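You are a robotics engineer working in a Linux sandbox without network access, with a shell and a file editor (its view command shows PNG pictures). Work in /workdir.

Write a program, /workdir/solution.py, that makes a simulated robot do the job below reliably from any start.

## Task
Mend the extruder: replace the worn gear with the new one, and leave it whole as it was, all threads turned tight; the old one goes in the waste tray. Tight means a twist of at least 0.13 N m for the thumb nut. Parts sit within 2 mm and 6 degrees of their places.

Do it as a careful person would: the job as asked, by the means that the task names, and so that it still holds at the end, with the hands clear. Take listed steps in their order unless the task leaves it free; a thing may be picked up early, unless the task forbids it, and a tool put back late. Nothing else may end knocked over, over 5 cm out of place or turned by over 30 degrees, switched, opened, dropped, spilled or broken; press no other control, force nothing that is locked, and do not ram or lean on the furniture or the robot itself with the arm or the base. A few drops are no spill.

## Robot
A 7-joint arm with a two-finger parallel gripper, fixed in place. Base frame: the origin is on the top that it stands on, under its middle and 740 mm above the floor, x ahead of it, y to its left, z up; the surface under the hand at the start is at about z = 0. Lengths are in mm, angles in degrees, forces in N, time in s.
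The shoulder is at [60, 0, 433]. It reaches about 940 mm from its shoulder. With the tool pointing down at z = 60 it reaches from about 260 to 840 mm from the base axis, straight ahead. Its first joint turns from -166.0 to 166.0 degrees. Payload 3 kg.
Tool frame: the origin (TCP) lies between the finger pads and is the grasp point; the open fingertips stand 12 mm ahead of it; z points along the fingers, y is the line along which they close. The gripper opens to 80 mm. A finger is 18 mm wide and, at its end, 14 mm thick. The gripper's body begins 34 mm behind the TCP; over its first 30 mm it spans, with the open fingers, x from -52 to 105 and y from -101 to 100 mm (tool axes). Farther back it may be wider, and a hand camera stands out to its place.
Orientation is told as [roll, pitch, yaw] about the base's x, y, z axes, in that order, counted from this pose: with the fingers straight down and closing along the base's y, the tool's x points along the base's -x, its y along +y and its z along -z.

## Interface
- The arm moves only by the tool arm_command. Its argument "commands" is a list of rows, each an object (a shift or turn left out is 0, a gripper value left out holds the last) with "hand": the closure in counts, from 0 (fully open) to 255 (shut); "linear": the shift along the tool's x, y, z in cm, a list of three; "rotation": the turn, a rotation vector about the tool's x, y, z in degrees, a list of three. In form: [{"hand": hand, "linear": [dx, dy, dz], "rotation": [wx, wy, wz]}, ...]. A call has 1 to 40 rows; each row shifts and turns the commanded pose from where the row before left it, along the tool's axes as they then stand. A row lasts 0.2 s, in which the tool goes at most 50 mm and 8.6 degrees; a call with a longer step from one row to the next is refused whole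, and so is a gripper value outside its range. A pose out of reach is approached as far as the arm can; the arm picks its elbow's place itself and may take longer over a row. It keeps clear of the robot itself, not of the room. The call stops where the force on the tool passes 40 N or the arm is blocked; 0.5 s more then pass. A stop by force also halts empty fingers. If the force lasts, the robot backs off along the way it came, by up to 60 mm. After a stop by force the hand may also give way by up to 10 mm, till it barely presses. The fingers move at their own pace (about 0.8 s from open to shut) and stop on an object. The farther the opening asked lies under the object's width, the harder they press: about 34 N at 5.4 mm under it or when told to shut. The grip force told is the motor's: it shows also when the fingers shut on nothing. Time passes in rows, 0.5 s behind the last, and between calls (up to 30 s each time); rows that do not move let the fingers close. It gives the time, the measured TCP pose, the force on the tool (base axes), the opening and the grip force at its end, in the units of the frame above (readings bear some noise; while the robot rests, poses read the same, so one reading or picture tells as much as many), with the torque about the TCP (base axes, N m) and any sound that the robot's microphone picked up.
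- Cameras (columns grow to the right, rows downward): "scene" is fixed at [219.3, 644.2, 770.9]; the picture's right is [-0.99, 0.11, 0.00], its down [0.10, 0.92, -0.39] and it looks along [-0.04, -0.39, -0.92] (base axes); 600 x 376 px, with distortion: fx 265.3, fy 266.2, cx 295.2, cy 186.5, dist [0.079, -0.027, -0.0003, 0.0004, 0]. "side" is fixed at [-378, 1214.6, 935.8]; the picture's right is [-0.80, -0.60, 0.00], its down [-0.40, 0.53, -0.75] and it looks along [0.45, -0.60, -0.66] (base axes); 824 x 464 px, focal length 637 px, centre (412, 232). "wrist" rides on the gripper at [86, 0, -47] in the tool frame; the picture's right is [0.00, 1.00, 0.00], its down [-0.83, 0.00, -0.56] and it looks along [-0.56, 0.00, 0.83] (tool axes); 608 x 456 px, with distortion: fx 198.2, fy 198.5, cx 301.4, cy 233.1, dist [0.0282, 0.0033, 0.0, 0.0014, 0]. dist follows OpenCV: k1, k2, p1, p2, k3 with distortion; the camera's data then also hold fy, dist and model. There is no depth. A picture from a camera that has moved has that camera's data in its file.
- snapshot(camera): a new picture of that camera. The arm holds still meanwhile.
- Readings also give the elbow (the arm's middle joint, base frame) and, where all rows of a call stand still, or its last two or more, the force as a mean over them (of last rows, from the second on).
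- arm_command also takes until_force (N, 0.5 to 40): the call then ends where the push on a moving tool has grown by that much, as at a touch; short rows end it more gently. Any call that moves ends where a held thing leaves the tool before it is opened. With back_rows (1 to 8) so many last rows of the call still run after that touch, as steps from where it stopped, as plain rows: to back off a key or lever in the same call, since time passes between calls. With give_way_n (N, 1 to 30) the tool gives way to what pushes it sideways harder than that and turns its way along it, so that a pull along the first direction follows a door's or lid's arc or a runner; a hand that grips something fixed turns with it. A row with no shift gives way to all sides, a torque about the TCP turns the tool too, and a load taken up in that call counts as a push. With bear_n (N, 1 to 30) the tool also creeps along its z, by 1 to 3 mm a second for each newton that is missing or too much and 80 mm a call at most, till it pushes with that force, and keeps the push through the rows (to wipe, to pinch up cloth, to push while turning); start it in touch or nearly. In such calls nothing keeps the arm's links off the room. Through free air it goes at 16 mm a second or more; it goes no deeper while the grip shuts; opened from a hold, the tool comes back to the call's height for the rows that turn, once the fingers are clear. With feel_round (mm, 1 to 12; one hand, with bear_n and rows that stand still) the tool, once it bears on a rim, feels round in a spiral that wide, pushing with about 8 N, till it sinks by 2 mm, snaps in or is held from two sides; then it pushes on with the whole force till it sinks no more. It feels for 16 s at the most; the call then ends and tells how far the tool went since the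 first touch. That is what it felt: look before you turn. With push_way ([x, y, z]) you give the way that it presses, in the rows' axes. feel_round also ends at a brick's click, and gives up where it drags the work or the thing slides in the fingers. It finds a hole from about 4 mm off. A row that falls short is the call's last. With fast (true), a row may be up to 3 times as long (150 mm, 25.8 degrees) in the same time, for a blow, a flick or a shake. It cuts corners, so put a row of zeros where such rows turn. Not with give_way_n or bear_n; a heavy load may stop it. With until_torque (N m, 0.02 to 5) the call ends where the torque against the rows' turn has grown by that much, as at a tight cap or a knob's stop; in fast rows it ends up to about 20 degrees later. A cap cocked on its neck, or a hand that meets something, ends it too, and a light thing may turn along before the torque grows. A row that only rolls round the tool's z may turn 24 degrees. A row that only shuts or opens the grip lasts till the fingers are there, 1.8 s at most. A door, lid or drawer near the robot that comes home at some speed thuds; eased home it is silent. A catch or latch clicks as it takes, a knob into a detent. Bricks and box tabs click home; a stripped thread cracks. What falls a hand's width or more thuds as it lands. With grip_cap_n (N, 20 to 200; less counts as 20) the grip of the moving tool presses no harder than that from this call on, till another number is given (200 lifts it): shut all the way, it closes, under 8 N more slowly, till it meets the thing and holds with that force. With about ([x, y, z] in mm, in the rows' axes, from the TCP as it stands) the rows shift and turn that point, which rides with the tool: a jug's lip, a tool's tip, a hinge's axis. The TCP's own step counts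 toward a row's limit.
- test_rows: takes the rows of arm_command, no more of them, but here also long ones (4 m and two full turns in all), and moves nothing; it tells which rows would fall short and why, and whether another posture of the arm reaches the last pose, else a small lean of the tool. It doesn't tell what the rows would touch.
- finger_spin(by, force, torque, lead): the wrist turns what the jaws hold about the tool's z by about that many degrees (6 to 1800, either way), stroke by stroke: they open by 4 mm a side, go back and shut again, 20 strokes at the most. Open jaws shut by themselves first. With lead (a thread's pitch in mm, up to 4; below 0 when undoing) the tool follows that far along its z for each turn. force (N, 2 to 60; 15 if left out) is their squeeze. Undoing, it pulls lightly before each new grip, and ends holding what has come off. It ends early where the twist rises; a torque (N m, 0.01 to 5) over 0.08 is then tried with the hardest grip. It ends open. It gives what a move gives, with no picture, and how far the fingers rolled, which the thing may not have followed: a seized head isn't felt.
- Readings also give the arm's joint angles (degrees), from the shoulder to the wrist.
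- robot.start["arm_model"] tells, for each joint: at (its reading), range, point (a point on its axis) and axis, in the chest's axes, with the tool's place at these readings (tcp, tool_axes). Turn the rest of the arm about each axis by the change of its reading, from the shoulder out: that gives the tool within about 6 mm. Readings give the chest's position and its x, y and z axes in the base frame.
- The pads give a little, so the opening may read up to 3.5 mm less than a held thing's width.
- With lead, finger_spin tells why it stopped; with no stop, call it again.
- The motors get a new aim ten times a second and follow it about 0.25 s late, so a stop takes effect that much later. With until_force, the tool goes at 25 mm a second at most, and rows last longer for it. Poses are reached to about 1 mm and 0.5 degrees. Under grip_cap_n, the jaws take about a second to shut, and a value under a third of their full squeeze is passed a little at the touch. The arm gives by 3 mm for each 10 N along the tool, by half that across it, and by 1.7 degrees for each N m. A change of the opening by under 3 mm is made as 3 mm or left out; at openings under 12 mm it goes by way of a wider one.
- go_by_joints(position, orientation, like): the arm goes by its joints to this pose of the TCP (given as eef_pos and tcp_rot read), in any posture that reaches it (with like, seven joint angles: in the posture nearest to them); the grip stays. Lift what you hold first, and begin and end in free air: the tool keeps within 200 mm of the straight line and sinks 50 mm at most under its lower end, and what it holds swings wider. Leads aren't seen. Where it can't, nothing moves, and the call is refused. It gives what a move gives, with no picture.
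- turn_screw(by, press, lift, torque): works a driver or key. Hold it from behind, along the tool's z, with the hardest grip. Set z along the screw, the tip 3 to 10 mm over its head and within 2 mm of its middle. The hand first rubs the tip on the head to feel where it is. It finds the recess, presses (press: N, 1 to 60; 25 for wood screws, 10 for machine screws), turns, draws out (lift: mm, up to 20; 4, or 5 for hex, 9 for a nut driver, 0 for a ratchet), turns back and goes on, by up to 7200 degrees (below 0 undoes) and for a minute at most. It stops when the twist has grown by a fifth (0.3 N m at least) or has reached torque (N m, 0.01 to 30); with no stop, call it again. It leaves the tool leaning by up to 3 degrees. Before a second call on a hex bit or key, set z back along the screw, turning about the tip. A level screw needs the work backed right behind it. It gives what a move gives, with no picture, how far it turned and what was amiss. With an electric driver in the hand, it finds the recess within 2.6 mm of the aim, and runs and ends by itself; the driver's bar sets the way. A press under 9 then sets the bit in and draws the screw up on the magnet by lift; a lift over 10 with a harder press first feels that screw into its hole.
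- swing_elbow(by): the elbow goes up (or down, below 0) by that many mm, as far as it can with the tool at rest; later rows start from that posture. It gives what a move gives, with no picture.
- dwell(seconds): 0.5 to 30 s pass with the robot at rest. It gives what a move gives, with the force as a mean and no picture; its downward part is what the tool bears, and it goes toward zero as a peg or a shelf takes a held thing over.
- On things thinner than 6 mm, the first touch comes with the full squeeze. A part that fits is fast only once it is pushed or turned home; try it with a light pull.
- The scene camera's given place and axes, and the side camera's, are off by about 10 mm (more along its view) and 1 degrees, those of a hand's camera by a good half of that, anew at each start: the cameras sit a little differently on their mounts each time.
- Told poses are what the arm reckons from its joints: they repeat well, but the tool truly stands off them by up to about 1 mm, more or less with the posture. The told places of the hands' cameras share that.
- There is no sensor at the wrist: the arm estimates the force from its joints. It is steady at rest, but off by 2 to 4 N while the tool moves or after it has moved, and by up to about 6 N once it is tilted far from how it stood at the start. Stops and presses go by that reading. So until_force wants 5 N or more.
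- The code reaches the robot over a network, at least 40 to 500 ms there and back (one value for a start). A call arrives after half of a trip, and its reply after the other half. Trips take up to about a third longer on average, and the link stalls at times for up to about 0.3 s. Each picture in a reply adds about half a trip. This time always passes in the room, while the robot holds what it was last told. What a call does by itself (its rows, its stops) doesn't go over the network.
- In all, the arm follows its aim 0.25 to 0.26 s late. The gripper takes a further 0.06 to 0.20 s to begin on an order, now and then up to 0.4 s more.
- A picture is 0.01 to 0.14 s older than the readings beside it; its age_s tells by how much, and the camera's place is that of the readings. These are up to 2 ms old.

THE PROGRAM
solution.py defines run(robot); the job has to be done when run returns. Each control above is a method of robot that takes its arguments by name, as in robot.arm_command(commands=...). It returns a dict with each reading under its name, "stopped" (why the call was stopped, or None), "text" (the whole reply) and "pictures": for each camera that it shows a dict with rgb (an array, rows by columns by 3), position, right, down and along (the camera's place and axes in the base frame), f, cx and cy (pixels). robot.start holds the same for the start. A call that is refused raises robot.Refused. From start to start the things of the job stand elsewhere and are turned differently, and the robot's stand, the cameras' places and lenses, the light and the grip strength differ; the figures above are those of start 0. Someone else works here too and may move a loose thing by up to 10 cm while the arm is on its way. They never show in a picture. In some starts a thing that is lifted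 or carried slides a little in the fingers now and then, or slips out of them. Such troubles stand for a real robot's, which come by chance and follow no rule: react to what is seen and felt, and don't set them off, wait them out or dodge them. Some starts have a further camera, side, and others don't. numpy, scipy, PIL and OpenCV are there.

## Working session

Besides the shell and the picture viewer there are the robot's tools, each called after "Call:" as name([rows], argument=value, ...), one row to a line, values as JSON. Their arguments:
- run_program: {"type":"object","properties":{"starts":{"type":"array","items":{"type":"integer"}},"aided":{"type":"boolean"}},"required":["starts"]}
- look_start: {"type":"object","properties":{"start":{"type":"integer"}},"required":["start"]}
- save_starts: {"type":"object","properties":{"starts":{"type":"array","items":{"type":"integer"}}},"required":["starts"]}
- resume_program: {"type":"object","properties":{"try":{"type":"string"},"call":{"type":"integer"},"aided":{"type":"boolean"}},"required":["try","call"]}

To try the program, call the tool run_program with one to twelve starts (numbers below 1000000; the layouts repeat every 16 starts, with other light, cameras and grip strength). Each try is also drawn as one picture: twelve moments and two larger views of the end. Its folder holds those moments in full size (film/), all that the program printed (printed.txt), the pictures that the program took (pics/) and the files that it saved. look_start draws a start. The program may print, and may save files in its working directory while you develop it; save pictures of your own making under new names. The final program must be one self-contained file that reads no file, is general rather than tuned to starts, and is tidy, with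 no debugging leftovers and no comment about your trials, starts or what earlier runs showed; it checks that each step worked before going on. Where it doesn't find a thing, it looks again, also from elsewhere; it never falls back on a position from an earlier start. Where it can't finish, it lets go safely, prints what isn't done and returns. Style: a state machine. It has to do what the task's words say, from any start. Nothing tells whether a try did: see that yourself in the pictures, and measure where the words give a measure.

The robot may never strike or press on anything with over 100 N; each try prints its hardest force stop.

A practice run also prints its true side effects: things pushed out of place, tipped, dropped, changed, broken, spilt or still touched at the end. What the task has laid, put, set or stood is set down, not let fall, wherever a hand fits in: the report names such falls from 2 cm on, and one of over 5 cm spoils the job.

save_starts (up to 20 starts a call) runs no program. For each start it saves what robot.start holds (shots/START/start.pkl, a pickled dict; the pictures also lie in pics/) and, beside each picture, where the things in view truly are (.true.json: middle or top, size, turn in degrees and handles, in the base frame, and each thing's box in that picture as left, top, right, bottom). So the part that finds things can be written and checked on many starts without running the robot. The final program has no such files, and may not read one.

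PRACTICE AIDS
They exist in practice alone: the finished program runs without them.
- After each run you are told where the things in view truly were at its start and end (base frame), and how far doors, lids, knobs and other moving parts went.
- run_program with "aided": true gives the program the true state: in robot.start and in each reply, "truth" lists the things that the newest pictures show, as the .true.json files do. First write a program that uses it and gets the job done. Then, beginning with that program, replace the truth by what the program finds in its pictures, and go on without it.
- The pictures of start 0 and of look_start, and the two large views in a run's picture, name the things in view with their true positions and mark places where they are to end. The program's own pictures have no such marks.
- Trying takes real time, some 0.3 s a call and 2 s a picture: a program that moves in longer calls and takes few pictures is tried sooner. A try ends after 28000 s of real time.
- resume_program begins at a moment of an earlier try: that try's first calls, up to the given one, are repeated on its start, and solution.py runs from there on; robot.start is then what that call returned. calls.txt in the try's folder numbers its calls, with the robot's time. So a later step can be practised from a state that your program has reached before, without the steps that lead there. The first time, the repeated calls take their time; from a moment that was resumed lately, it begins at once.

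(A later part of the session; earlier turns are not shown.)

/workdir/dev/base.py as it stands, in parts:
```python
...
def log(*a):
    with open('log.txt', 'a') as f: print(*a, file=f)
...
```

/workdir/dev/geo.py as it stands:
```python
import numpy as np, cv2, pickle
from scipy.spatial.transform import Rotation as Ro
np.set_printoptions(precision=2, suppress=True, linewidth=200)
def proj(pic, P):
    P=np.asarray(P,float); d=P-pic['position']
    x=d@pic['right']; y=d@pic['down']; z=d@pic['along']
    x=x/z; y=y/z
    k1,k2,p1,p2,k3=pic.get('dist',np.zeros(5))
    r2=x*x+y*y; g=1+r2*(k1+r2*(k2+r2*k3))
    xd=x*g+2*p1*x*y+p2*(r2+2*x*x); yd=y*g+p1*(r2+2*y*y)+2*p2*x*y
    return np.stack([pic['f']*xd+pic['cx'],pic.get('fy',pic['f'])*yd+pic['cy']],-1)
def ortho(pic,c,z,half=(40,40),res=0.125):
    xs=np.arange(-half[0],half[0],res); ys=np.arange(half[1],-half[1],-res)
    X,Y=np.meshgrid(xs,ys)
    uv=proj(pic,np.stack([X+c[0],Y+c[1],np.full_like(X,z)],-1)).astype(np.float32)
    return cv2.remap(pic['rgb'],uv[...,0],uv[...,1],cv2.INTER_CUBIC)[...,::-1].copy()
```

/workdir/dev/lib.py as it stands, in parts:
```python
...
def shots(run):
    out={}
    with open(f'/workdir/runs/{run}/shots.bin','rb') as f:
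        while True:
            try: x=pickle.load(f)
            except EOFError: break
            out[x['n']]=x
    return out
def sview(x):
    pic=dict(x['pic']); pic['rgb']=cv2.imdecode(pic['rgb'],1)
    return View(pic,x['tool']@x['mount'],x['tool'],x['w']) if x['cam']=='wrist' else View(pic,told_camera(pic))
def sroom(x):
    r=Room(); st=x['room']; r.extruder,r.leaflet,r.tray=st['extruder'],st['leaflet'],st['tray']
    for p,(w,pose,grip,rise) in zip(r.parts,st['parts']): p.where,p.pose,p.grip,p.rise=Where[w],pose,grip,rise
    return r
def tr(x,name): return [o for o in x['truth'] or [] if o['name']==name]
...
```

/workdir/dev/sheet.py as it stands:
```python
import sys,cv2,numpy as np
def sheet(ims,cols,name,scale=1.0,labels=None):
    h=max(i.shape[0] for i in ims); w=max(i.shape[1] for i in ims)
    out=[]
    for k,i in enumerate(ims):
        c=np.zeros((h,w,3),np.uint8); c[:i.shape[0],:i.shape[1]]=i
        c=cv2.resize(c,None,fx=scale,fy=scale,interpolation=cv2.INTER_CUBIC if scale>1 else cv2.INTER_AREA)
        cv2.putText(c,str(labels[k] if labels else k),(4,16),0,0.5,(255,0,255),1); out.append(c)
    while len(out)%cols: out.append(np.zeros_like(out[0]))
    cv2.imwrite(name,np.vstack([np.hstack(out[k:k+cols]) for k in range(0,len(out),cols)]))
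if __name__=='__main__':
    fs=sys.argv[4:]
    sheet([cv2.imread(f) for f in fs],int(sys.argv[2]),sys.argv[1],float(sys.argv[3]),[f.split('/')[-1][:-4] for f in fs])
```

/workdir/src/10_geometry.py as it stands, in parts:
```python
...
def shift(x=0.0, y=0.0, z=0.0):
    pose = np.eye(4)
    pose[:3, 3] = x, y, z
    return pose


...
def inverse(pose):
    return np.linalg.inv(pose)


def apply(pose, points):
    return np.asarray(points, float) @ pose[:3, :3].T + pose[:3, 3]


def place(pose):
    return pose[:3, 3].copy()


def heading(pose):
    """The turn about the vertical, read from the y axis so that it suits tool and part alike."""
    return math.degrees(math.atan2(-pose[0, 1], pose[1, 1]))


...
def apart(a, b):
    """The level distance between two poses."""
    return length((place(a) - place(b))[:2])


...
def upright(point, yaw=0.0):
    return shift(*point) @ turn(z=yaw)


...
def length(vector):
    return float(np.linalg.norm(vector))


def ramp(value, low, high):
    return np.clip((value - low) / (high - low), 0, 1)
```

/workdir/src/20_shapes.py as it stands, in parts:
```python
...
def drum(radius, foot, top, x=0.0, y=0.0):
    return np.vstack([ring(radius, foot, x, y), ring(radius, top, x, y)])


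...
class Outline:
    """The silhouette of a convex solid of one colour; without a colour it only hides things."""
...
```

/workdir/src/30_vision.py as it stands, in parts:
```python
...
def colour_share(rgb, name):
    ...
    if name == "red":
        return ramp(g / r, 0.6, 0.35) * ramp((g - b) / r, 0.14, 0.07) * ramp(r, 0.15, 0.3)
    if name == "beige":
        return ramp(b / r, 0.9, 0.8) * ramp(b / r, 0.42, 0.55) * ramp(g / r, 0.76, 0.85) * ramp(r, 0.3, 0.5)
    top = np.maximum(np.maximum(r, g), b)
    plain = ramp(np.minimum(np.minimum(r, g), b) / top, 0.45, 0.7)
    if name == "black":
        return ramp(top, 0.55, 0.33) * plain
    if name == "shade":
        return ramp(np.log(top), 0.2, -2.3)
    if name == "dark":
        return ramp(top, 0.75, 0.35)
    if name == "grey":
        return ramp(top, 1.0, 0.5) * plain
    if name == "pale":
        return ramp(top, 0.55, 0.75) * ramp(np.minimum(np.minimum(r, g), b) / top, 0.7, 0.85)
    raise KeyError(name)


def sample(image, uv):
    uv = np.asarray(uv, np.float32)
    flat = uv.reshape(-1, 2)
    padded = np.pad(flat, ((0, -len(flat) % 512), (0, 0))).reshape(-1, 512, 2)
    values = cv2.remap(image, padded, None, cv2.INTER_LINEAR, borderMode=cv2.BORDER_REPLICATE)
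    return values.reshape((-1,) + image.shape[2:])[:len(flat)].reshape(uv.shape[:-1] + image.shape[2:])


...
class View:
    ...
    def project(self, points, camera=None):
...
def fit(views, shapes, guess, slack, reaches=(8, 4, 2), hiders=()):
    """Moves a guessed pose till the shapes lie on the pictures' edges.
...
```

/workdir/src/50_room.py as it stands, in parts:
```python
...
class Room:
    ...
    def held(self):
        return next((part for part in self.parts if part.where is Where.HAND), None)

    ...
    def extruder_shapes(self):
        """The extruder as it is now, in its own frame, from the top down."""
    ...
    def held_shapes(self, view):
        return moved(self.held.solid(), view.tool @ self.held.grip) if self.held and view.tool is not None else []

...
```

```bash
cd /workdir && cat src/70_steps.py dev/wrap.py dev/lib.py dev/cut.sh; ls runs
```

```text
# ---------------------------------------------------------------- the state machine

class State(Enum):
    SURVEY = auto()
    CHOOSE = auto()
    TAKE_HOLD = auto()
    UNSCREW = auto()
    LIFT_OFF = auto()
    PARK = auto()
    DISCARD = auto()
    PICK_UP = auto()
    FIT = auto()
    SCREW_ON = auto()
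    TIGHTEN = auto()
    INSPECT = auto()
    RECOVER = auto()
    GIVE_UP = auto()
    END = auto()


MOST_SETBACKS = 6
TIGHT = 0.13      # N m


class Job(Worker):
    """Each state is a method of its name that does one step on self.part and returns the next state."""

    def __init__(self, robot):
        super().__init__(robot)
        self.part = None
        self.surveyed = False
        self.setbacks = []

    def run(self):
        state = State.SURVEY
        while state is not State.END:
            note(f"== {state.name} {self.part.kind.name if self.part else ''}")
            try:
                state = getattr(self, state.name.lower())()
            except (Setback, self.arm.robot.Refused) as setback:
                print(f"{state.name}: {setback}")
                note(f"!! {setback}")
                self.setbacks.append(str(setback))
                state = (State.END if state is State.GIVE_UP else
                         State.GIVE_UP if len(self.setbacks) > MOST_SETBACKS else State.RECOVER)

    # ---- getting to know the workplace

    def first_sight(self):
        """The extruder's rough pose, from the pictures at the start or else from a look round."""
        arm = self.arm
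        views = [View(picture, told_camera(picture), arm.tool if name == "wrist" else None)
                 for name, picture in arm.robot.start["pictures"].items()]
        self.rise(OVERVIEW_Z)
        for bearing in (60, 20, 100, -20, -60, None):
            pose, score = max((find_whole_extruder(view) for view in views), key=lambda result: result[1])
            if score > 0.65:
                return pose
            if bearing is not None:
                self.move(shift(*SHOULDER) @ turn(z=bearing) @ pointing_down((400, 0, OVERVIEW_Z), 0))
                views = [arm.look(), arm.look("scene")]
        raise Setback("the extruder was not found")

    def survey(self):
        arm, room = self.arm, self.room
        room.extruder = self.first_sight()
        overview = self.overview()
        room.extruder, score = find_whole_extruder(overview)
        if score < 0.55:
            raise Setback("the extruder was not seen from above")
        shapes, views = room.extruder_shapes(), [overview]
        mount, room.extruder = calibrate(views, shapes, room.extruder, arm.mount, (14, 7, 3))
        self.note_surroundings(overview)
        for x, z, yaw in ((0, 210, 90), (0, 150, 90), (0, 150, 270), (60, 150, 180), (0, 150, 180)):
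            self.travel(room.extruder @ pointing_down((x, 0, z), yaw))
            views.append(arm.look())
            views[-1].pose = views[-1].tool @ mount
            mount, room.extruder = calibrate(views, shapes, room.extruder, mount, (14, 7, 3))
        mount, room.extruder = calibrate(views[1:], shapes, room.extruder, mount, (5, 3, 2))
        note("calibrated", room.extruder, [round(agreement([view], shapes, room.extruder), 2) for view in views])
        if min(agreement([view], shapes, room.extruder) for view in views[1:]) < GOOD_FIT:
            raise Setback("the pictures of the extruder do not agree")
        arm.mount, overview.pose = mount, overview.tool @ mount
        self.note_surroundings(overview)
        if not self.spot(room.new, overview):
            self.look_for(lambda view: self.spot(room.new, view), room.new.kind.name)
        self.surveyed = True
        return State.CHOOSE

    def choose(self):
        """Picks the next step: apart from the knob down, then together again in the leaflet's order."""
        room = self.room
        if room.worn.where is not Where.TRAY:
            self.part = next((part for part in room.parts if part.mounted), room.worn)
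            if self.part.mounted:
                return State.TAKE_HOLD
            if self.part.where is Where.HAND:
                return State.DISCARD
            return State.PARK if room.held else State.PICK_UP
        self.part = next((part for part in (room.new, room.cover, *room.nuts, room.knob)
                          if part.where is not Where.SEAT), None)
        if self.part is None:
            return State.INSPECT
        return {Where.TABLE: State.PICK_UP, Where.HAND: State.FIT, Where.THREAD: State.SCREW_ON}[self.part.where]

    # ---- taking apart

    def grip_pose(self, part):
        """The tool's pose, in the extruder's frame, for gripping a mounted part."""
        return pointing_down(place(part.seat) + [0, 0, part.rise + part.kind.grip_height], 180)

    def reach_for_mounted(self, part):
        grip = self.grip_pose(part)
        self.hover_over_extruder(shift(z=TRAVEL_Z - place(grip)[2]) @ grip, part.kind.width + FINGER_ROOM)
        self.descend(self.room.extruder @ grip, 0)

    def take_hold(self):
        part = self.part
        self.reach_for_mounted(part)
        if part.kind is NUT:
            return State.UNSCREW
        self.close_on(part, self.room.seat_of(part))
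        return State.LIFT_OFF

    def centre_on_nut(self, nut):
        """With the fingers open round a nut: sees how high it stands, and sets the tool on its axis."""
        view = self.arm.look()
        if not self.track_extruder(view):
            raise Setback("the extruder was not found")
        seat = self.room.seat_of(nut)
        pose, score = fit([view], NUT.shapes, seat @ shift(z=nut.rise), (0.3, 0.3, 3, 0, 0, 0))
        note("nut on thread", pose, score)
        if score >= GOOD_FIT:
            nut.rise = max(place(pose)[2] - place(seat)[2], 0)
        self.move(pointing_down(place(seat) + [0, 0, nut.rise + NUT.grip_height], heading(self.arm.tool)), until_force=15)

    def spin(self, nut, degrees, **options):
        nut.where = Where.THREAD
        stopped = self.arm.call("finger_spin", by=degrees, lead=math.copysign(1, degrees), force=30, **options)
        nut.rise = max(nut.rise - self.arm.reply.get("fingers rolled", 0) / 360, 0)
        return stopped

    def unscrew(self):
        nut = self.part
        for _ in range(8):
            self.spin(nut, -900)
            if self.arm.opening < NUT.width + 3.5:
                nut.grip = inverse(self.arm.tool) @ shift(z=-NUT.grip_height) @ upright(place(self.arm.tool))
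                return State.LIFT_OFF
            self.centre_on_nut(nut)
        raise Setback("the thumb nut does not come off")

    def lift_off(self):
        part, start = self.part, self.arm.tool
        if self.arm.go(shift(z=part.kind.entry + 6 - part.rise) @ start, step=3, until_force=25 if part.kind is KNOB else 12):
            if self.arm.opening > 0.5 * part.kind.width:
                self.arm.go(start, step=3, until_force=TOUCH)
                self.arm.set_fingers(part.kind.width + FINGER_ROOM)
                raise Setback(f"the {part.kind.name} is stuck")
        part.where, part.rise = Where.HAND, 0.0
        self.confirm_hold()
        self.rise(TRAVEL_Z)
        self.check_grip(self.arm.look())
        return State.DISCARD if part is self.room.worn else State.PARK

    def park(self):
        part = self.room.held
        if part.kind is NUT:
            part.grip = part.grip @ turn(z=heading(self.room.extruder) - self.work_yaw + heading(self.arm.tool) - heading(self.arm.tool @ part.grip))
        for pose in self.parking_places(part):
            pose = upright(place(pose), heading(self.room.extruder) + heading(part.seat))
            tool = pose @ inverse(part.grip)
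            self.travel(shift(z=60) @ tool)
            self.check_grip(self.arm.look())
            self.set_down(tool)
            self.let_go(part, Where.TABLE)
            self.rise(80)
            return State.CHOOSE
        raise Setback(f"there is no free place for the {part.kind.name}")

    def tray_pose(self, part):
        """The tool's pose for setting the worn gear in the tray, leaning outward if it is far away."""
        tray = self.room.tray
        hand = hand_points(part.kind.width + 10)
        outward = azimuth(place(tray) - SHOULDER)
        inward = apply(turn(z=outward - heading(tray)), (-30, 0, 0))
        for lean, pull in ((0, 0), (0, 0.6), (10, 1), (16, 1), (22, 1), (30, 1)):
            foot = apply(tray, (*np.clip(inward[:2] * pull, (-22, -12), (22, 12)), TRAY_FLOOR))
            leaning = turn(z=outward) @ turn(y=-lean) @ turn(z=-outward)
            for yaw in self.work_yaw + np.array(sorted(range(-180, 180, 15), key=abs)):
                tool = shift(*foot) @ shift(z=25 * math.sin(math.radians(lean))) @ leaning @ turn(z=yaw) @ DOWN
                tool = tool @ shift(*-place(part.grip))
                body = apply(tool, hand[hand[:, 2] < -30])
                if (wrist_strain(tool) < WRIST_PLAY and min(self.room.clearance(body), body[:, 2].min()) > 12
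                        and self.room.clearance(apply(tool, hand)) > 2):
                    if self.arm.reaches(shift(*apply(turn(z=outward), (10, 0, -5))) @ tool):
                        return tool
                    break
        raise Setback("the waste tray is out of reach")

    def discard(self):
        part, room = self.part, self.room
        if room.tray is None:
            self.look_for(self.track_tray, "waste tray")
        for _ in range(4):
            expected, tool = room.tray, self.tray_pose(part)
            self.travel(shift(z=70) @ tool)
            view = self.arm.look()
            self.check_grip(view)
            if not self.track_tray(view):
                self.look_for(self.track_tray, "waste tray")
            elif apart(expected, room.tray) < 10:
                self.set_down(self.tray_pose(part))
                self.let_go(part, Where.TRAY, room=10)
                self.rise(100)
                self.check_tray(self.arm.look())
                return State.CHOOSE
        raise Setback("the waste tray does not stay in its place")

    def check_tray(self, view):
        pass

    # ---- putting together

    def pick_up(self):
        part = self.part
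        for _ in range(6):
            expected, tool = part.pose, self.grasp_pose(part)
            self.travel(shift(z=45) @ tool, part.kind.width + FINGER_ROOM)
            if not self.spot(part, self.arm.look()):
                self.look_for(lambda view: self.spot(part, view), part.kind.name)
            elif apart(expected, part.pose) < 8 and abs(wrap(heading(self.grasp_pose(part)) - heading(tool))) < 10:
                self.descend(self.grasp_pose(part), 0)
                self.close_on(part, part.pose)
                part.where = Where.HAND
                self.check_grip(self.arm.look())
                return State.CHOOSE
        raise Setback(f"the {part.kind.name} does not stay in its place")

    def seated_tool(self, part):
        """The tool's pose, in the extruder's frame, at which the held part sits in its place."""
        period = part.kind.period or 15
        poses = [part.seat @ turn(z=spin) @ inverse(part.grip) for spin in np.arange(0, 360, period)]
        if part.kind is KNOB and wrist_strain(self.room.extruder @ poses[0]) < WRIST_PLAY:
            return poses[0]
        return min(poses, key=lambda pose: abs(wrap(heading(pose) - 180)))

    def fit(self):
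        part, kind = self.part, self.part.kind
        seated = self.seated_tool(part)
        view = self.hover_over_extruder(shift(y=-50 if kind is COVER else 0, z=TRAVEL_Z - place(seated)[2]) @ seated)
        self.check_grip(view)
        goal = self.room.extruder @ self.seated_tool(part)
        if kind is COVER:
            self.move(shift(z=TRAVEL_Z - place(goal)[2]) @ goal)
        self.descend(goal, kind.entry + 3)
        self.check_grip(self.arm.look())
        self.feel(shift(z=-3) @ goal, step=1.5)
        if kind is KNOB:
            self.feel(shift(z=-9) @ goal, step=1, force=24)
        part.rise = place(self.arm.tool)[2] - place(goal)[2]
        note(f"rise {part.rise:.1f}")
        if part.rise > (8.5 if kind is NUT else 1.5):
            part.rise = 0.0
            self.rise(TRAVEL_Z)
            raise Setback(f"the {kind.name} did not go on")
        if kind is NUT:
            part.where = Where.THREAD
            return State.SCREW_ON
        part.rise = 0.0
        self.let_go(part, Where.SEAT)
        self.rise(TRAVEL_Z)
        return State.CHOOSE

    def screw_on(self):
        nut = self.part
        if apart(self.arm.tool, self.room.seat_of(nut)) > 4 or place(self.arm.tool)[2] > 125:
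            self.reach_for_mounted(nut)
        for _ in range(8):
            stopped = self.spin(nut, 900, torque=0.2)
            self.centre_on_nut(nut)
            if stopped and nut.rise < 1.2:
                return State.TIGHTEN
        raise Setback("the thumb nut does not go down its thread")

    def tighten(self):
        """Turns on with the hardest grip, and reads the twist against that of the empty hand."""
        arm, nut = self.arm, self.part
        self.move(pointing_down(place(arm.tool), self.work_yaw + 40), until_force=15)
        self.centre_on_nut(nut)
        roll = [{"rotation": [0, 0, 2]} for _ in range(3)]
        idle, twists = [], []
        for readings, opening in ((idle, None), (twists, 0)):
            if opening is not None:
                arm.set_fingers(opening)
            for _ in range(3 if opening is None else 8):
                arm.run_rows(roll)
                readings.append(arm.reply["torque"][2])
        note(f"twist {np.mean(idle):.3f} {np.mean(twists):.3f} {twists}")
        nut.rise = 0.0
        arm.set_fingers(NUT.width + 14)
        nut.where = Where.SEAT
        self.rise(TRAVEL_Z)
        return State.CHOOSE

    def inspect(self):
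        view = self.hover_over_extruder(pointing_down((0, 0, TRAVEL_Z), 90), opening=80)
        self.rise(250)
        print("The extruder is mended.")
        return State.END

    # ---- when something goes wrong

    def recover(self):
        if not self.room.held:
            self.arm.set_fingers(max(self.arm.opening, 45))
        self.rise(TRAVEL_Z)
        if self.room.held and self.room.held is not self.room.worn and self.room.worn.where is not Where.TRAY:
            return State.PARK
        return State.CHOOSE if self.surveyed else State.SURVEY

    def give_up(self):
        print("Not done")
        return State.END


def run(robot):
    Job(robot).run()


# ======================= development wrapper =======================
import pickle, traceback, time
np.set_printoptions(precision=2, suppress=True, linewidth=250)
_STD = {'time_s','eef_pos','tcp_rot','wrist_force','torque','grip_width','finger_force','joint angles','elbow','chest position','chest axes','stopped','text','truth','pictures',"joints allow a turn about the tool's z of",'mean force'}
_log = open('log.txt', 'w', buffering=1)
_G = {}
def note(tag, pose=None, score=None):
    if pose is None: print(tag, file=_log); return
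    sc = round(score, 2) if isinstance(score, float) else score
    if tag.startswith(('held', 'grip')):
        r = rotation_vector(DOWN @ pose @ turn(z=-heading(DOWN @ pose)))
        print('   ', tag, place(pose), 'lean', r[:2], 'yaw %.1f' % heading(DOWN @ pose), sc, file=_log)
    else: print('   ', tag, place(pose), '%.1f' % heading(pose), sc, file=_log)
class _Spy:
    def __init__(s, robot):
        s._r = robot; s.start = robot.start; s.Refused = robot.Refused; s.n = 0; s.seen = {}; s.last = robot.start
        s.shots = open('shots.bin', 'wb'); s._truth(robot.start)
    def _truth(s, r):
        out = []; cnt = {}
        for o in r.get('truth') or []:
            if 'centre' not in o: continue
            k = o['name']; v = (*[int(c) for c in o['centre']], int(o['yaw']), int(o.get('tilt', 0)))
            cnt.setdefault(k, []).append(v)
        for k, vs in cnt.items():
            new = [v for v in vs if v not in s.seen.get(k, [])]
            if new: out.append(f"{k.split()[-1] if k.split()[-1] != 'gear' else k.split()[0]}{new}")
            s.seen[k] = (vs + [v for v in s.seen.get(k, []) if v not in vs])[:2 if k == 'thumb nut' else 1]
        return ' '.join(out).replace(', ', ',')
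    def __getattr__(s, name):
        def call(**kw):
            r = getattr(s._r, name)(**kw); s.n += 1
            if name == 'snapshot':
                pic = dict(r['pictures'][kw['camera']]); pic['rgb'] = cv2.imencode('.png', pic['rgb'])[1]
                job = _G['job']; room = job.room
                st = dict(extruder=room.extruder, leaflet=room.leaflet, tray=room.tray, parts=[(p.where.name, p.pose, p.grip, p.rise) for p in room.parts])
                pickle.dump(dict(n=s.n, cam=kw['camera'], pic=pic, tool=job.arm.tool, w=job.arm.opening, mount=job.arm.mount, truth=r.get('truth'), room=st), s.shots); s.shots.flush()
                print(f'#{s.n} look', s._truth(r), file=_log)
            elif name == 'test_rows':
                print(f'#{s.n} test', {k: v for k, v in r.items() if k not in _STD}, file=_log)
            else:
                a = {k: v for k, v in kw.items() if k != 'commands' and v is not None}
                extra = {k: v for k, v in r.items() if k not in _STD and not k.startswith('stop')}
                print(f'#{s.n}', name[:3], len(kw.get('commands', [])), *a.values(), f"t{r['time_s']:.0f}", 'p', *r['eef_pos'], 'r', *r['tcp_rot'], 'F', *r['wrist_force'], 'Tz', r['torque'][2], 'w', r['grip_width'], r['finger_force'], ('STOP ' + r['stopped'][:60]) if r['stopped'] else '', extra or '', s._truth(r), file=_log)
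            return r
        return call
def run(robot):
    job = _G['job'] = Job(_Spy(robot))
    try: job.run()
    except Exception:
        traceback.print_exc(file=_log); print(traceback.format_exc()[-600:])
import sys,glob,pickle,time
sys.path.insert(0,'/workdir/dev')
from sheet import sheet
for f in sorted(glob.glob('/workdir/src/[0-9]*.py')): exec(compile(open(f).read(),f,'exec'))
np.set_printoptions(precision=2, suppress=True, linewidth=200)
def toview(x,mount=np.eye(4)):
    T=shift(*x['p']); T[:3,:3]=x['R']
    return View(x['pic'],T,x['w'],mount)
def load(d): return pickle.load(open(d+'/shots.pkl','rb'))
def tpose(x,name,k=0):
    o=[o for o in x['truth'] if o['name']==name][k]
    return upright((*o['centre'][:2],0),o['yaw'])
def draw(view,shapes,pose,scale=2,reach=2,crop=None,hiders=(),hand=True,im=None):
    if im is None:
        im=np.clip(view.rgb[...,::-1]*170,0,255).astype(np.uint8)
        im=cv2.resize(im,None,fx=scale,fy=scale,interpolation=cv2.INTER_CUBIC)
    def px(uv): return tuple(int(v) for v in np.round((uv+0.5)*scale-0.5))
    for s in shapes:
        P,n=contour(view,s,pose)
        for uv in view.project(apply(pose,P)): cv2.circle(im,px(uv),1,(255,0,255) if s.colour else (255,255,0),-1)
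    if hand:
        for s in view.hand():
            P,n=contour(view,s,np.eye(4))
            for uv in view.project(P): cv2.circle(im,px(uv),0,(255,255,0),-1)
    m=match(view,shapes,pose,reach,hiders)
    for uv,g in zip(m[2],edge_gaps(view,m,pose)): cv2.circle(im,px(uv),1,(0,255,0) if abs(g)<1.2 else (0,0,255),-1)
    if crop is not None:
        c=np.array(px(view.project(crop[0]))); h=crop[1]
        im=cv2.copyMakeBorder(im,h,h,h,h,0); c=np.clip(c,0,[im.shape[1]-2*h,im.shape[0]-2*h]); im=im[c[1]:c[1]+2*h,c[0]:c[0]+2*h]
    return im
def note(*a): pass
def shots(run):
    out={}
    with open(f'/workdir/runs/{run}/shots.bin','rb') as f:
        while True:
            try: x=pickle.load(f)
            except EOFError: break
            out[x['n']]=x
    return out
def sview(x):
    pic=dict(x['pic']); pic['rgb']=cv2.imdecode(pic['rgb'],1)
    return View(pic,x['tool']@x['mount'],x['tool'],x['w']) if x['cam']=='wrist' else View(pic,told_camera(pic))
def sroom(x):
    r=Room(); st=x['room']; r.extruder,r.leaflet,r.tray=st['extruder'],st['leaflet'],st['tray']
    for p,(w,pose,grip,rise) in zip(r.parts,st['parts']): p.where,p.pose,p.grip,p.rise=Where[w],pose,grip,rise
    return r
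def tr(x,name): return [o for o in x['truth'] or [] if o['name']==name]
def toview(x,mount=np.eye(4)):
    T=shift(*x['p']); T[:3,:3]=x['R']
    return View(x['pic'],told_camera(x['pic'])@mount,T,x['w'])
#!/bin/bash
# dev/cut.sh run from to : compact log lines between call numbers
awk -v a=$2 -v b=$3 '/^#/{n=substr($1,2)+0} n>=a && n<=b' /workdir/runs/$1/log.txt | grep -v '^#[0-9]* look *$' | sed -e 's/ Tz [-0-9.]*//' -e 's/STOP the force on the tool changed.\{0,28\}/TOUCH/' -e 's/  */ /g' | cut -c1-${4:-200}
002_start0
003_start0
004_start0
005_start0
006_start0
007_start0
008_start0
009_start0
010_start0
010_start1
010_start11
010_start12
010_start13
010_start15
010_start2
010_start3
010_start4
010_start5
010_start6
010_start8
011_start12
011_start2
012_start0
013_start1
013_start2
013_start3
013_start4
013_start5
013_start6
014_start6
```

View /workdir/start0/pics/000_wrist.png

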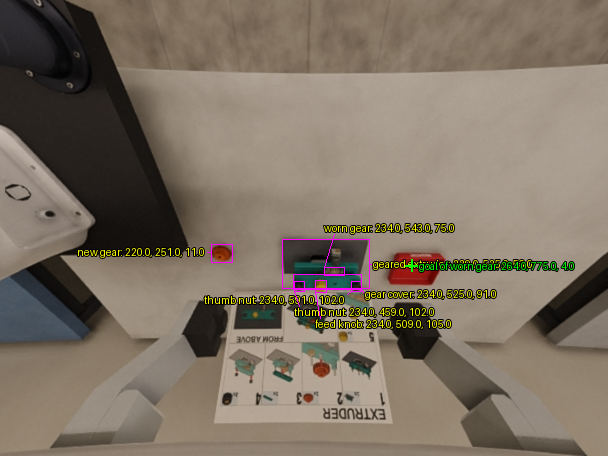

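```bash
cd /workdir && ls runs/012_start0 runs/013_start4 && cat runs/013_start4/printed.txt | head -60; cat shots/0/*wrist*.true.json 2>/dev/null | head -50 || ls shots/0
```

```text
runs/012_start0:
calls.txt
film
film.png
log.txt
pics
printed.txt
shots.bin
solution.py

runs/013_start4:
calls.txt
film
film.png
log.txt
pics
printed.txt
shots.bin
solution.py
PARK: the gear cover slipped out of the fingers
FIT: the new gear did not go on
FIT: the gear cover slipped out of the fingers
FIT: the gear cover did not go on
FIT: the thumb nut slipped out of the fingers
PICK_UP: there is no room for the hand at the thumb nut
PICK_UP: there is no room for the hand at the thumb nut
Not done
```

```bash
cd /workdir && cat > dev/t12.py <<'E'
from lib import *
S=shots('012_start0'); ks=list(S); print(ks)
x=S[ks[0]]; v=sview(x); r=sroom(S[ks[8]])
# rectify the leaflet
gx,gy=np.meshgrid(np.linspace(-212,212,636),np.linspace(302,0,453))
P=apply(r.leaflet@BOARD,np.stack([gx,gy,0*gx],-1))
best=None
ims=[]
for k in (ks[0],):
    v=sview(S[k]); im=sample(v.rgb,v.project(P)); ims.append(np.clip(im[...,::-1]*170,0,255).astype(np.uint8))
cv2.imwrite('/workdir/v/a.png',np.hstack(ims))
E
cd dev && python3 t12.py; cat ../runs/013_start4/log.txt | grep -n "slipped" 
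```

```text
[2, 4, 6, 8, 10, 12, 15, 21, 24, 32, 36, 39, 44, 47, 55, 59, 62, 67, 70, 78, 84, 87, 95, 101, 107, 115, 119, 123, 126, 129, 135, 139, 142, 146, 152, 156, 159, 162, 165, 168, 171, 174, 192, 196, 199, 202, 205, 208, 211, 214, 232, 236, 239, 242, 250]
130:!! the gear cover slipped out of the fingers
227:!! the gear cover slipped out of the fingers
289:!! the thumb nut slipped out of the fingers
```

View /workdir/v/a.png

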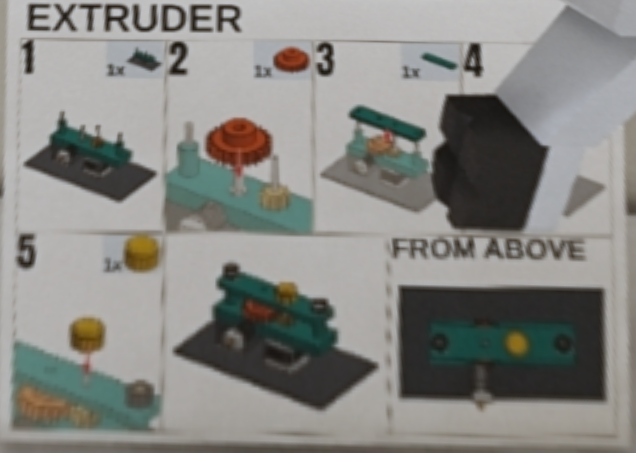

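```bash
cd /workdir && sed -n '122,134p;218,232p;280,296p' runs/013_start4/log.txt | grep -v '^#[0-9]* look *$' | cut -c1-260; cat dev/t6.py | head -45; cat dev/col.py
```

```text
    grip gear cover [ 0.45  0.   13.34] lean [0. 0.] yaw 179.9 1
== LIFT_OFF gear cover
#82 arm 12 12 t482 p 282.3 524.9 126.4 r 0.1 0.0 89.9 F 2.0 -1.5 -1.0 Tz -0.17 w 35.1 36.9   cover[(282,524,117,-90,0)]
#83 arm 4 t483 p 282.8 525.3 150.3 r 0.1 0.0 89.9 F 0.6 -1.2 -0.3 Tz -0.12 w 35.1 36.9   cover[(282,525,141,-90,0)]
    held gear cover [ 0.46  0.25 13.64] lean [ 0.12 -0.21] yaw 180.0 0.86
== PARK gear cover
#85 arm 13 t486 p 140.5 687.9 148.7 r 0.1 0.4 89.8 F 1.6 -1.1 0.5 Tz -0.12 w 0.0 28.9 STOP stopped in row 8: the held thing left the tool; the commande {'heard': 'thud'} cover[(168,657,5,-90,0)]
!! the gear cover slipped out of the fingers
== RECOVER gear cover
#86 arm 3 t488 p 140.4 688.0 149.1 r 0.1 0.2 89.8 F 0.6 -0.9 0.8 Tz -0.18 w 45.2 0.1   
== CHOOSE gear cover
== TAKE_HOLD worn gear
#140 arm 11 10 t591 p 168.4 657.0 18.7 r 0.0 -0.1 -90.4 F 0.8 -0.7 -1.5 Tz -0.04 w 56.9 0.0   
#141 arm 4 10 t592 p 167.9 657.0 13.7 r 0.0 -0.1 -89.9 F 0.7 -1.5 -1.0 Tz -0.11 w 56.9 0.1   
#142 arm 3 t594 p 167.8 657.0 13.6 r 0.0 -0.1 -89.9 F 0.7 -1.4 -1.1 Tz -0.12 w 35.1 36.7   
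    grip gear cover [-0.03  0.   13.6 ] lean [-0.   0.1] yaw -0.1 1
    held gear cover [-1.    0.3  13.86] lean [-0.04  0.29] yaw -0.2 0.86
== CHOOSE gear cover
== FIT gear cover
#144 arm 8 t596 p 167.8 657.0 150.4 r 0.0 -0.1 -89.9 F 0.3 -1.6 -1.7 Tz -0.21 w 0.0 28.8 STOP stopped in row 7: the held thing left the tool; the commande {'heard': 'thud'} cover[(167,659,11,-89,0)]
!! the gear cover slipped out of the fingers
== RECOVER gear cover
#145 arm 3 t598 p 167.8 657.1 150.2 r 0.0 -0.1 -89.9 F 0.2 -1.6 -1.7 Tz -0.2 w 44.8 0.0   cover[(167,659,5,-89,0)]
== CHOOSE gear cover
== PICK_UP gear cover
#146 arm 7 15 t603 p 167.9 656.8 58.8 r 0.0 -0.1 -89.9 F -0.3 -1.2 -0.1 Tz 0.08 w 58.0 0.1   
#174 arm 4 10 t656 p 87.9 605.5 14.0 r 0.0 -0.1 90.0 F -0.4 -1.0 0.8 Tz -0.11 w 44.1 0.2   
#175 arm 3 t658 p 87.9 605.5 14.0 r 0.0 -0.1 90.0 F -0.3 -1.1 1.0 Tz -0.11 w 21.1 36.7   
    grip thumb nut [ 0.06  0.   14.  ] lean [-0.   0.1] yaw 179.7 1
    held thumb nut [ 4.02  0.12 12.64] lean [-0.67 -4.26] yaw 179.7 0.69
== CHOOSE thumb nut
== FIT thumb nut
#177 arm 8 t660 p 88.7 605.0 149.9 r 0.0 -0.1 90.0 F 1.2 0.0 -1.0 Tz -0.23 w 21.1 37.1   nut[(89,604,143,85,0)]
#178 arm 12 t662 p 215.3 510.1 149.8 r 0.1 -0.2 90.0 F -0.1 -1.0 -0.7 Tz -0.09 w 0.0 25.8 STOP stopped in row 6: the held thing left the tool; the commande {'heard': 'thud'} nut[(179,535,7,67,1)]
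!! the thumb nut slipped out of the fingers
== RECOVER thumb nut
#179 arm 3 t664 p 215.5 510.0 149.6 r 0.0 -0.1 90.0 F 0.2 -0.9 -0.9 Tz -0.09 w 44.8 0.1   nut[(179,535,7,67,0)]
== CHOOSE thumb nut
== PICK_UP thumb nut
!! there is no room for the hand at the thumb nut
== RECOVER thumb nut
#180 arm 3 t665 p 215.5 510.0 149.6 r 0.0 -0.1 90.0 F 0.2 -1.0 -0.9 Tz -0.08 w 44.8 0.0   
# dimension fits: tray, posts, gear bore, brass ring, cover holes
from lib import *
cal=pickle.load(open('dev/cal010.pkl','rb'))
def dimfit(cases,model,D,slack,reaches=(5,3,2,2)):
    keys=list(D); x=np.concatenate([[D[k] for k in keys],np.zeros(6*len(cases))]); n=len(keys); slack=np.array(slack,float)
    for reach in reaches:
        d0=dict(zip(keys,x[:n]))
        ms=[]
        for i,(vs,g) in enumerate(cases):
            pose=g@twist(x[n+6*i:n+6*i+6]*slack)
            for v in vs:
                M=model(d0)
                for j,s in enumerate(M):
                    if not s.colour: continue
                    m=match(v,[s],pose,reach,[h.moved(pose) for h in M[:j] if isinstance(h,Outline)])
                    if len(m[0]):
                        dist=np.linalg.norm(m[0][:,None]-s.corners[None],axis=2); ms.append((i,v,j,dist.argmin(1),m,s.corners))
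        def res(x):
            M=model(dict(zip(keys,x[:n]))); out=[]
            for i,v,j,idx,m,c0 in ms:
                P=m[0]+(M[j].corners-c0)[idx]
                out.append(edge_gaps(v,(P,)+m[1:],cases[i][1]@twist(x[n+6*i:n+6*i+6]*slack)))
            return np.concatenate([soften(np.concatenate(out),1),x[n:],0.3*(x[:n]-[D[k] for k in keys])])
        x=least_squares(res,x,max_nfev=10).x
    d=dict(zip(keys,np.round(x[:n],2).tolist())); poses=[g@twist(x[n+6*i:n+6*i+6]*slack) for i,(vs,g) in enumerate(cases)]
    print(d,[round(agreement(vs,model(d),p),2) for (vs,g),p in zip(cases,poses)])
    return d,poses
if __name__=='__main__':
    cases=[]
    for d in sorted(cal)[:5]:
        S={x['tag']:x for x in load(d)}
        cases.append(([toview(S[t],cal[d][0]) for t in ('over','c0','c1','c2','c3','c5')],tpose(S['over'],'waste tray')))
    tray=lambda d:[Outline(np.vstack([slab(d['x0'],d['y0'],0.5,1,d['c']),slab(d['x'],d['y'],d['t']-1,d['t'],d['c'])]),'red')]
    d,p=dimfit(cases,tray,dict(x0=58,y0=48,x=60,y=50,t=25,c=6),(3,3,0,0,0,2))
    ims=[draw(cases[0][0][5],tray(d),p[0],2,crop=(place(p[0]),160))]
    M=cal['/workdir/runs/010_start0'][0]; A=load('runs/006_start0')
    vs=[toview(A[k],M) for k in (10,11,12,13,14)]
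    body=lambda d:[Outline(drum(26,64,76,-18)),Outline(drum(3.2,86,107,66)),Outline(drum(3.2,86,107,-66)),Outline(drum(d['r'],62,d['t'],66),'teal'),Outline(drum(d['r'],62,d['t'],-66),'teal')]+BODY[1:]
    g=tpose(A[12],'geared extruder')@shift(0,5,0)
    d,p=dimfit([(vs,g)],body,dict(r=7,t=86.5),(3,3,0,0,0,2)); print(place(p[0]),heading(p[0]))
    ims+=[draw(vs[k],body(d),p[0],2,crop=(place(p[0])+[0,0,70],260)) for k in (2,4)]
    sheet(ims,3,'v/a.png',0.85)
import sys,glob; sys.path.insert(0,'dev')
from geo import *
def white(rgb):
    f=rgb[::4,::4].reshape(-1,3).astype(float); m=f.max(1); n=f.min(1)
    ok=(m-n<0.3*m); f=f[ok]; l=f.sum(1)
    return np.median(f[l>np.percentile(l,35)],0)
acc={}
for d in sorted(glob.glob('runs/010_*')):
    for x in pickle.load(open(d+'/shots.pkl','rb')):
        pic=x['pic']; w=white(pic['rgb']); T={o['name']:o for o in x['truth']}
        if x['tag'] in ('c0','c1','c2','c3') :
            o=T['gear cover']; E=Ro.from_euler('z',o['yaw'],degrees=True).as_matrix(); c=np.array(o['centre'][:2]+[0])
            pts={'cover':[-42,0,95.5],'knob':[16,0,110],'plate':[95,-45,3],'nut':[66,0,100]}
            pts={k:c+E@v for k,v in pts.items()}
            if x['tag']=='c0' and 'scrap' in T: pts['tray']=np.array(T['scrap']['top'])
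        elif x['tag']=='gear': pts={'gear':np.array(T['new gear']['centre'])}
        else: continue
        for k,P in pts.items():
            u,v=proj(pic,P).round().astype(int)
            r={'gear':16,'knob':10,'nut':14}.get(k,4)
            q=pic['rgb'][max(v-r,0):v+r,max(u-r,0):u+r].reshape(-1,3)/w
            if k=='knob': q=q[q[:,2]<0.5*q[:,1]]
            if k=='gear': q=q[q[:,1]<0.7*q[:,0]]
            if k=='nut': q=q[(abs(q[:,1]-q[:,0])<0.05)&(q.sum(1)<1.5)]
            acc.setdefault(k,[]).append(q)
        acc.setdefault('white',[]).append(w[None])
for k,q in acc.items():
    q=np.vstack(q)+1e-3; print(k, 'max',np.percentile(q.max(1),[2,10,50,90,98]),'g/r',np.percentile(q[:,1]/q[:,0],[2,10,50,90,98]),'b/g',np.percentile(q[:,2]/q[:,1],[2,10,50,90,98]),'b/r',np.percentile(q[:,2]/q[:,0],[2,50,98]))
```

```bash
cd /workdir/dev && cat > t12.py <<'E'
from lib import *
S=shots('013_start6'); print(list(S))
ims=[]
for k in [k for k in S if 100<k<200][:12:2]:
    x=S[k]; v=sview(x); r=sroom(x)
    im=np.clip(v.rgb[...,::-1]*170,0,255).astype(np.uint8); cv2.putText(im,str(k),(5,20),0,0.7,(0,0,255),2); ims.append(im)
sheet(ims,3,'/workdir/v/a.png',0.85)
E
python3 t12.py
```

```text
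[2, 4, 6, 8, 10, 12, 15, 21, 24, 32, 36, 39, 44, 47, 55, 59, 62, 67, 70, 78, 84, 87, 95, 101, 105, 111, 115, 119, 122, 125, 128, 131, 134, 137, 140, 143, 146, 149, 152, 155, 158, 161, 167, 171, 174, 178, 184, 188, 191, 194]
```

View /workdir/v/a.png

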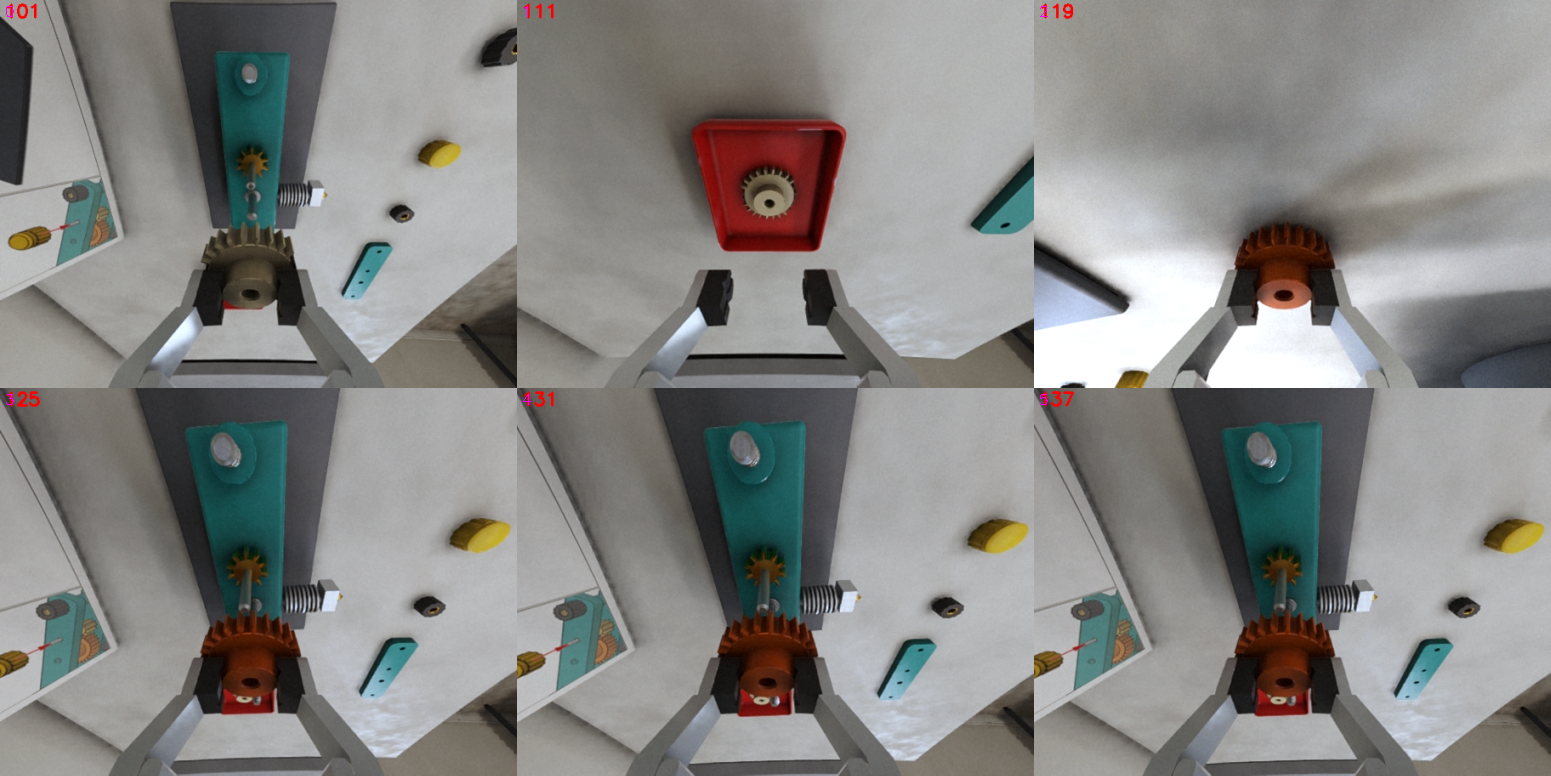

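```bash
cd /workdir && python3 - <<'E'
import re
p='src/30_vision.py'; s=open(p).read()
s=s.replace('''    if name == "shade":
        return ramp(np.log(top), 0.2, -2.3)
''','''    if name == "shade":
        return ramp(np.log(top), 0.1, -1.5)
''')
open(p,'w').write(s)
E
cd dev && cat > t13.py <<'E'
from lib import *
import sys
rng=np.random.default_rng(0)
def shapes_for(r,variant):
    sh=r.extruder_shapes()
    if variant>=1: sh=sh[:-1]+[Outline(sh[-1].corners,'shade')]
    if variant>=2:
        if not r.cover.mounted:
            sh=[Outline(drum(3,86.5,106.5,x),'not teal') for x in (66,-66)]+[Outline(drum(2.5,77,106,16),'not teal')]+[Outline(drum(7.7,62,86.3,x),'teal') for x in (66,-66)]+[Outline(drum(12.5,62,77,16))]+sh[4:]
    return sh
runs=['012_start0']+['013_start%d'%k for k in (1,2,4,5,6)]
for variant in (0,1,2):
  errs=[];worst=[]
  for run in runs:
    S=shots(run)
    for k,x in list(S.items())[7:]:
        r=sroom(x); 
        loc=apply(inverse(r.extruder),place(x['tool']))
        if abs(loc[0])>80 or abs(loc[1])>60 or loc[2]>160: continue
        t=tr(x,'geared extruder')
        if not t: continue
        v=sview(x); sh=shapes_for(r,variant)
        res=[]
        for j in range(2):
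            g=shift(z=-r.extruder[2,3])@r.extruder@upright((*rng.normal(0,1.5,2),0),rng.normal(0,0.7))
            p,sc=fit([v],sh,g,(4,4,0.5,0,0,2),hiders=r.held_shapes(v)); res.append(p)
        T=upright((*t[0]['centre'][:2],0),t[0]['yaw'])@shift(0,5,0)
        e=inverse(T)@p; d=apart(res[0],res[1])
        errs.append([*place(e),heading(e),d,sc]); worst.append((round(length(place(e)[:2]),1),round(d,1),round(sc,2),run[-1],k))
  errs=np.array(errs); print(variant,len(errs),'mean',errs.mean(0),'sd',errs.std(0),'min score',errs[:,5].min()); print(sorted(worst)[-5:],sorted(worst,key=lambda w:w[1])[-3:])
E
time python3 t13.py
```

```text
0 167 mean [0.02 0.12 0.04 0.09 0.04 0.73] sd [0.69 0.45 0.25 0.24 0.23 0.1 ] min score 0.375886524822695
[(2.6, 0.0, 0.66, '5', 168), (3.0, 0.0, 0.65, '5', 165), (3.2, 0.0, 0.63, '6', 194), (3.3, 0.0, 0.69, '6', 191), (3.5, 3.0, 0.6, '1', 137)] [(0.6, 0.3, 0.65, '6', 149), (0.4, 0.6, 0.65, '6', 155), (3.5, 3.0, 0.6, '1', 137)]
1 167 mean [-0.04  0.12  0.03  0.08  0.03  0.85] sd [0.38 0.45 0.22 0.23 0.16 0.08] min score 0.624113475177305
[(1.0, 0.1, 0.86, '1', 128), (1.1, 0.0, 0.79, '5', 214), (1.2, 0.0, 0.75, '5', 68), (1.2, 0.0, 0.76, '0', 44), (1.4, 0.0, 0.8, '5', 217)] [(0.5, 0.1, 0.79, '6', 137), (0.6, 0.7, 0.68, '6', 131), (0.6, 1.9, 0.81, '1', 131)]
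2 167 mean [-0.04  0.11  0.02  0.08  0.01  0.84] sd [0.39 0.44 0.22 0.23 0.02 0.09] min score 0.6193853427895981
[(1.1, 0.0, 0.79, '5', 214), (1.1, 0.0, 0.81, '1', 128), (1.2, 0.0, 0.75, '5', 68), (1.2, 0.0, 0.77, '0', 44), (1.4, 0.0, 0.81, '5', 217)] [(0.4, 0.1, 0.99, '4', 36), (0.4, 0.1, 0.84, '5', 211), (0.5, 0.1, 1.0, '6', 39)]
real	0m42.438s
user	0m42.366s
sys	0m0.224s
```

```bash
cd /workdir/dev && cat > t14.py <<'E'
from lib import *
ims=[]
for kind in (KNOB,NUT):
  for run in ['012_start0']+['013_start%d'%k for k in (1,2,4,5,6)]:
    S=shots(run); c=[]
    for k,x in S.items():
        r=sroom(x)
        if r.held and r.held.kind is kind: c.append(k)
    k=c[len(ims)%len(c)]; x=S[k]; v=sview(x); r=sroom(x)
    im=np.clip(v.rgb[...,::-1],0,1.6)/1.6; im=(im**0.7*255).astype(np.uint8)
    u=v.project(apply(v.tool,(0,0,6))).astype(int)
    ims.append(cv2.resize(im[u[1]-42:u[1]+42,u[0]-42:u[0]+42],None,fx=3,fy=3,interpolation=cv2.INTER_CUBIC))
sheet(ims,6,'/workdir/v/a.png',1)
E
python3 t14.py
```

```text
(no output)
```

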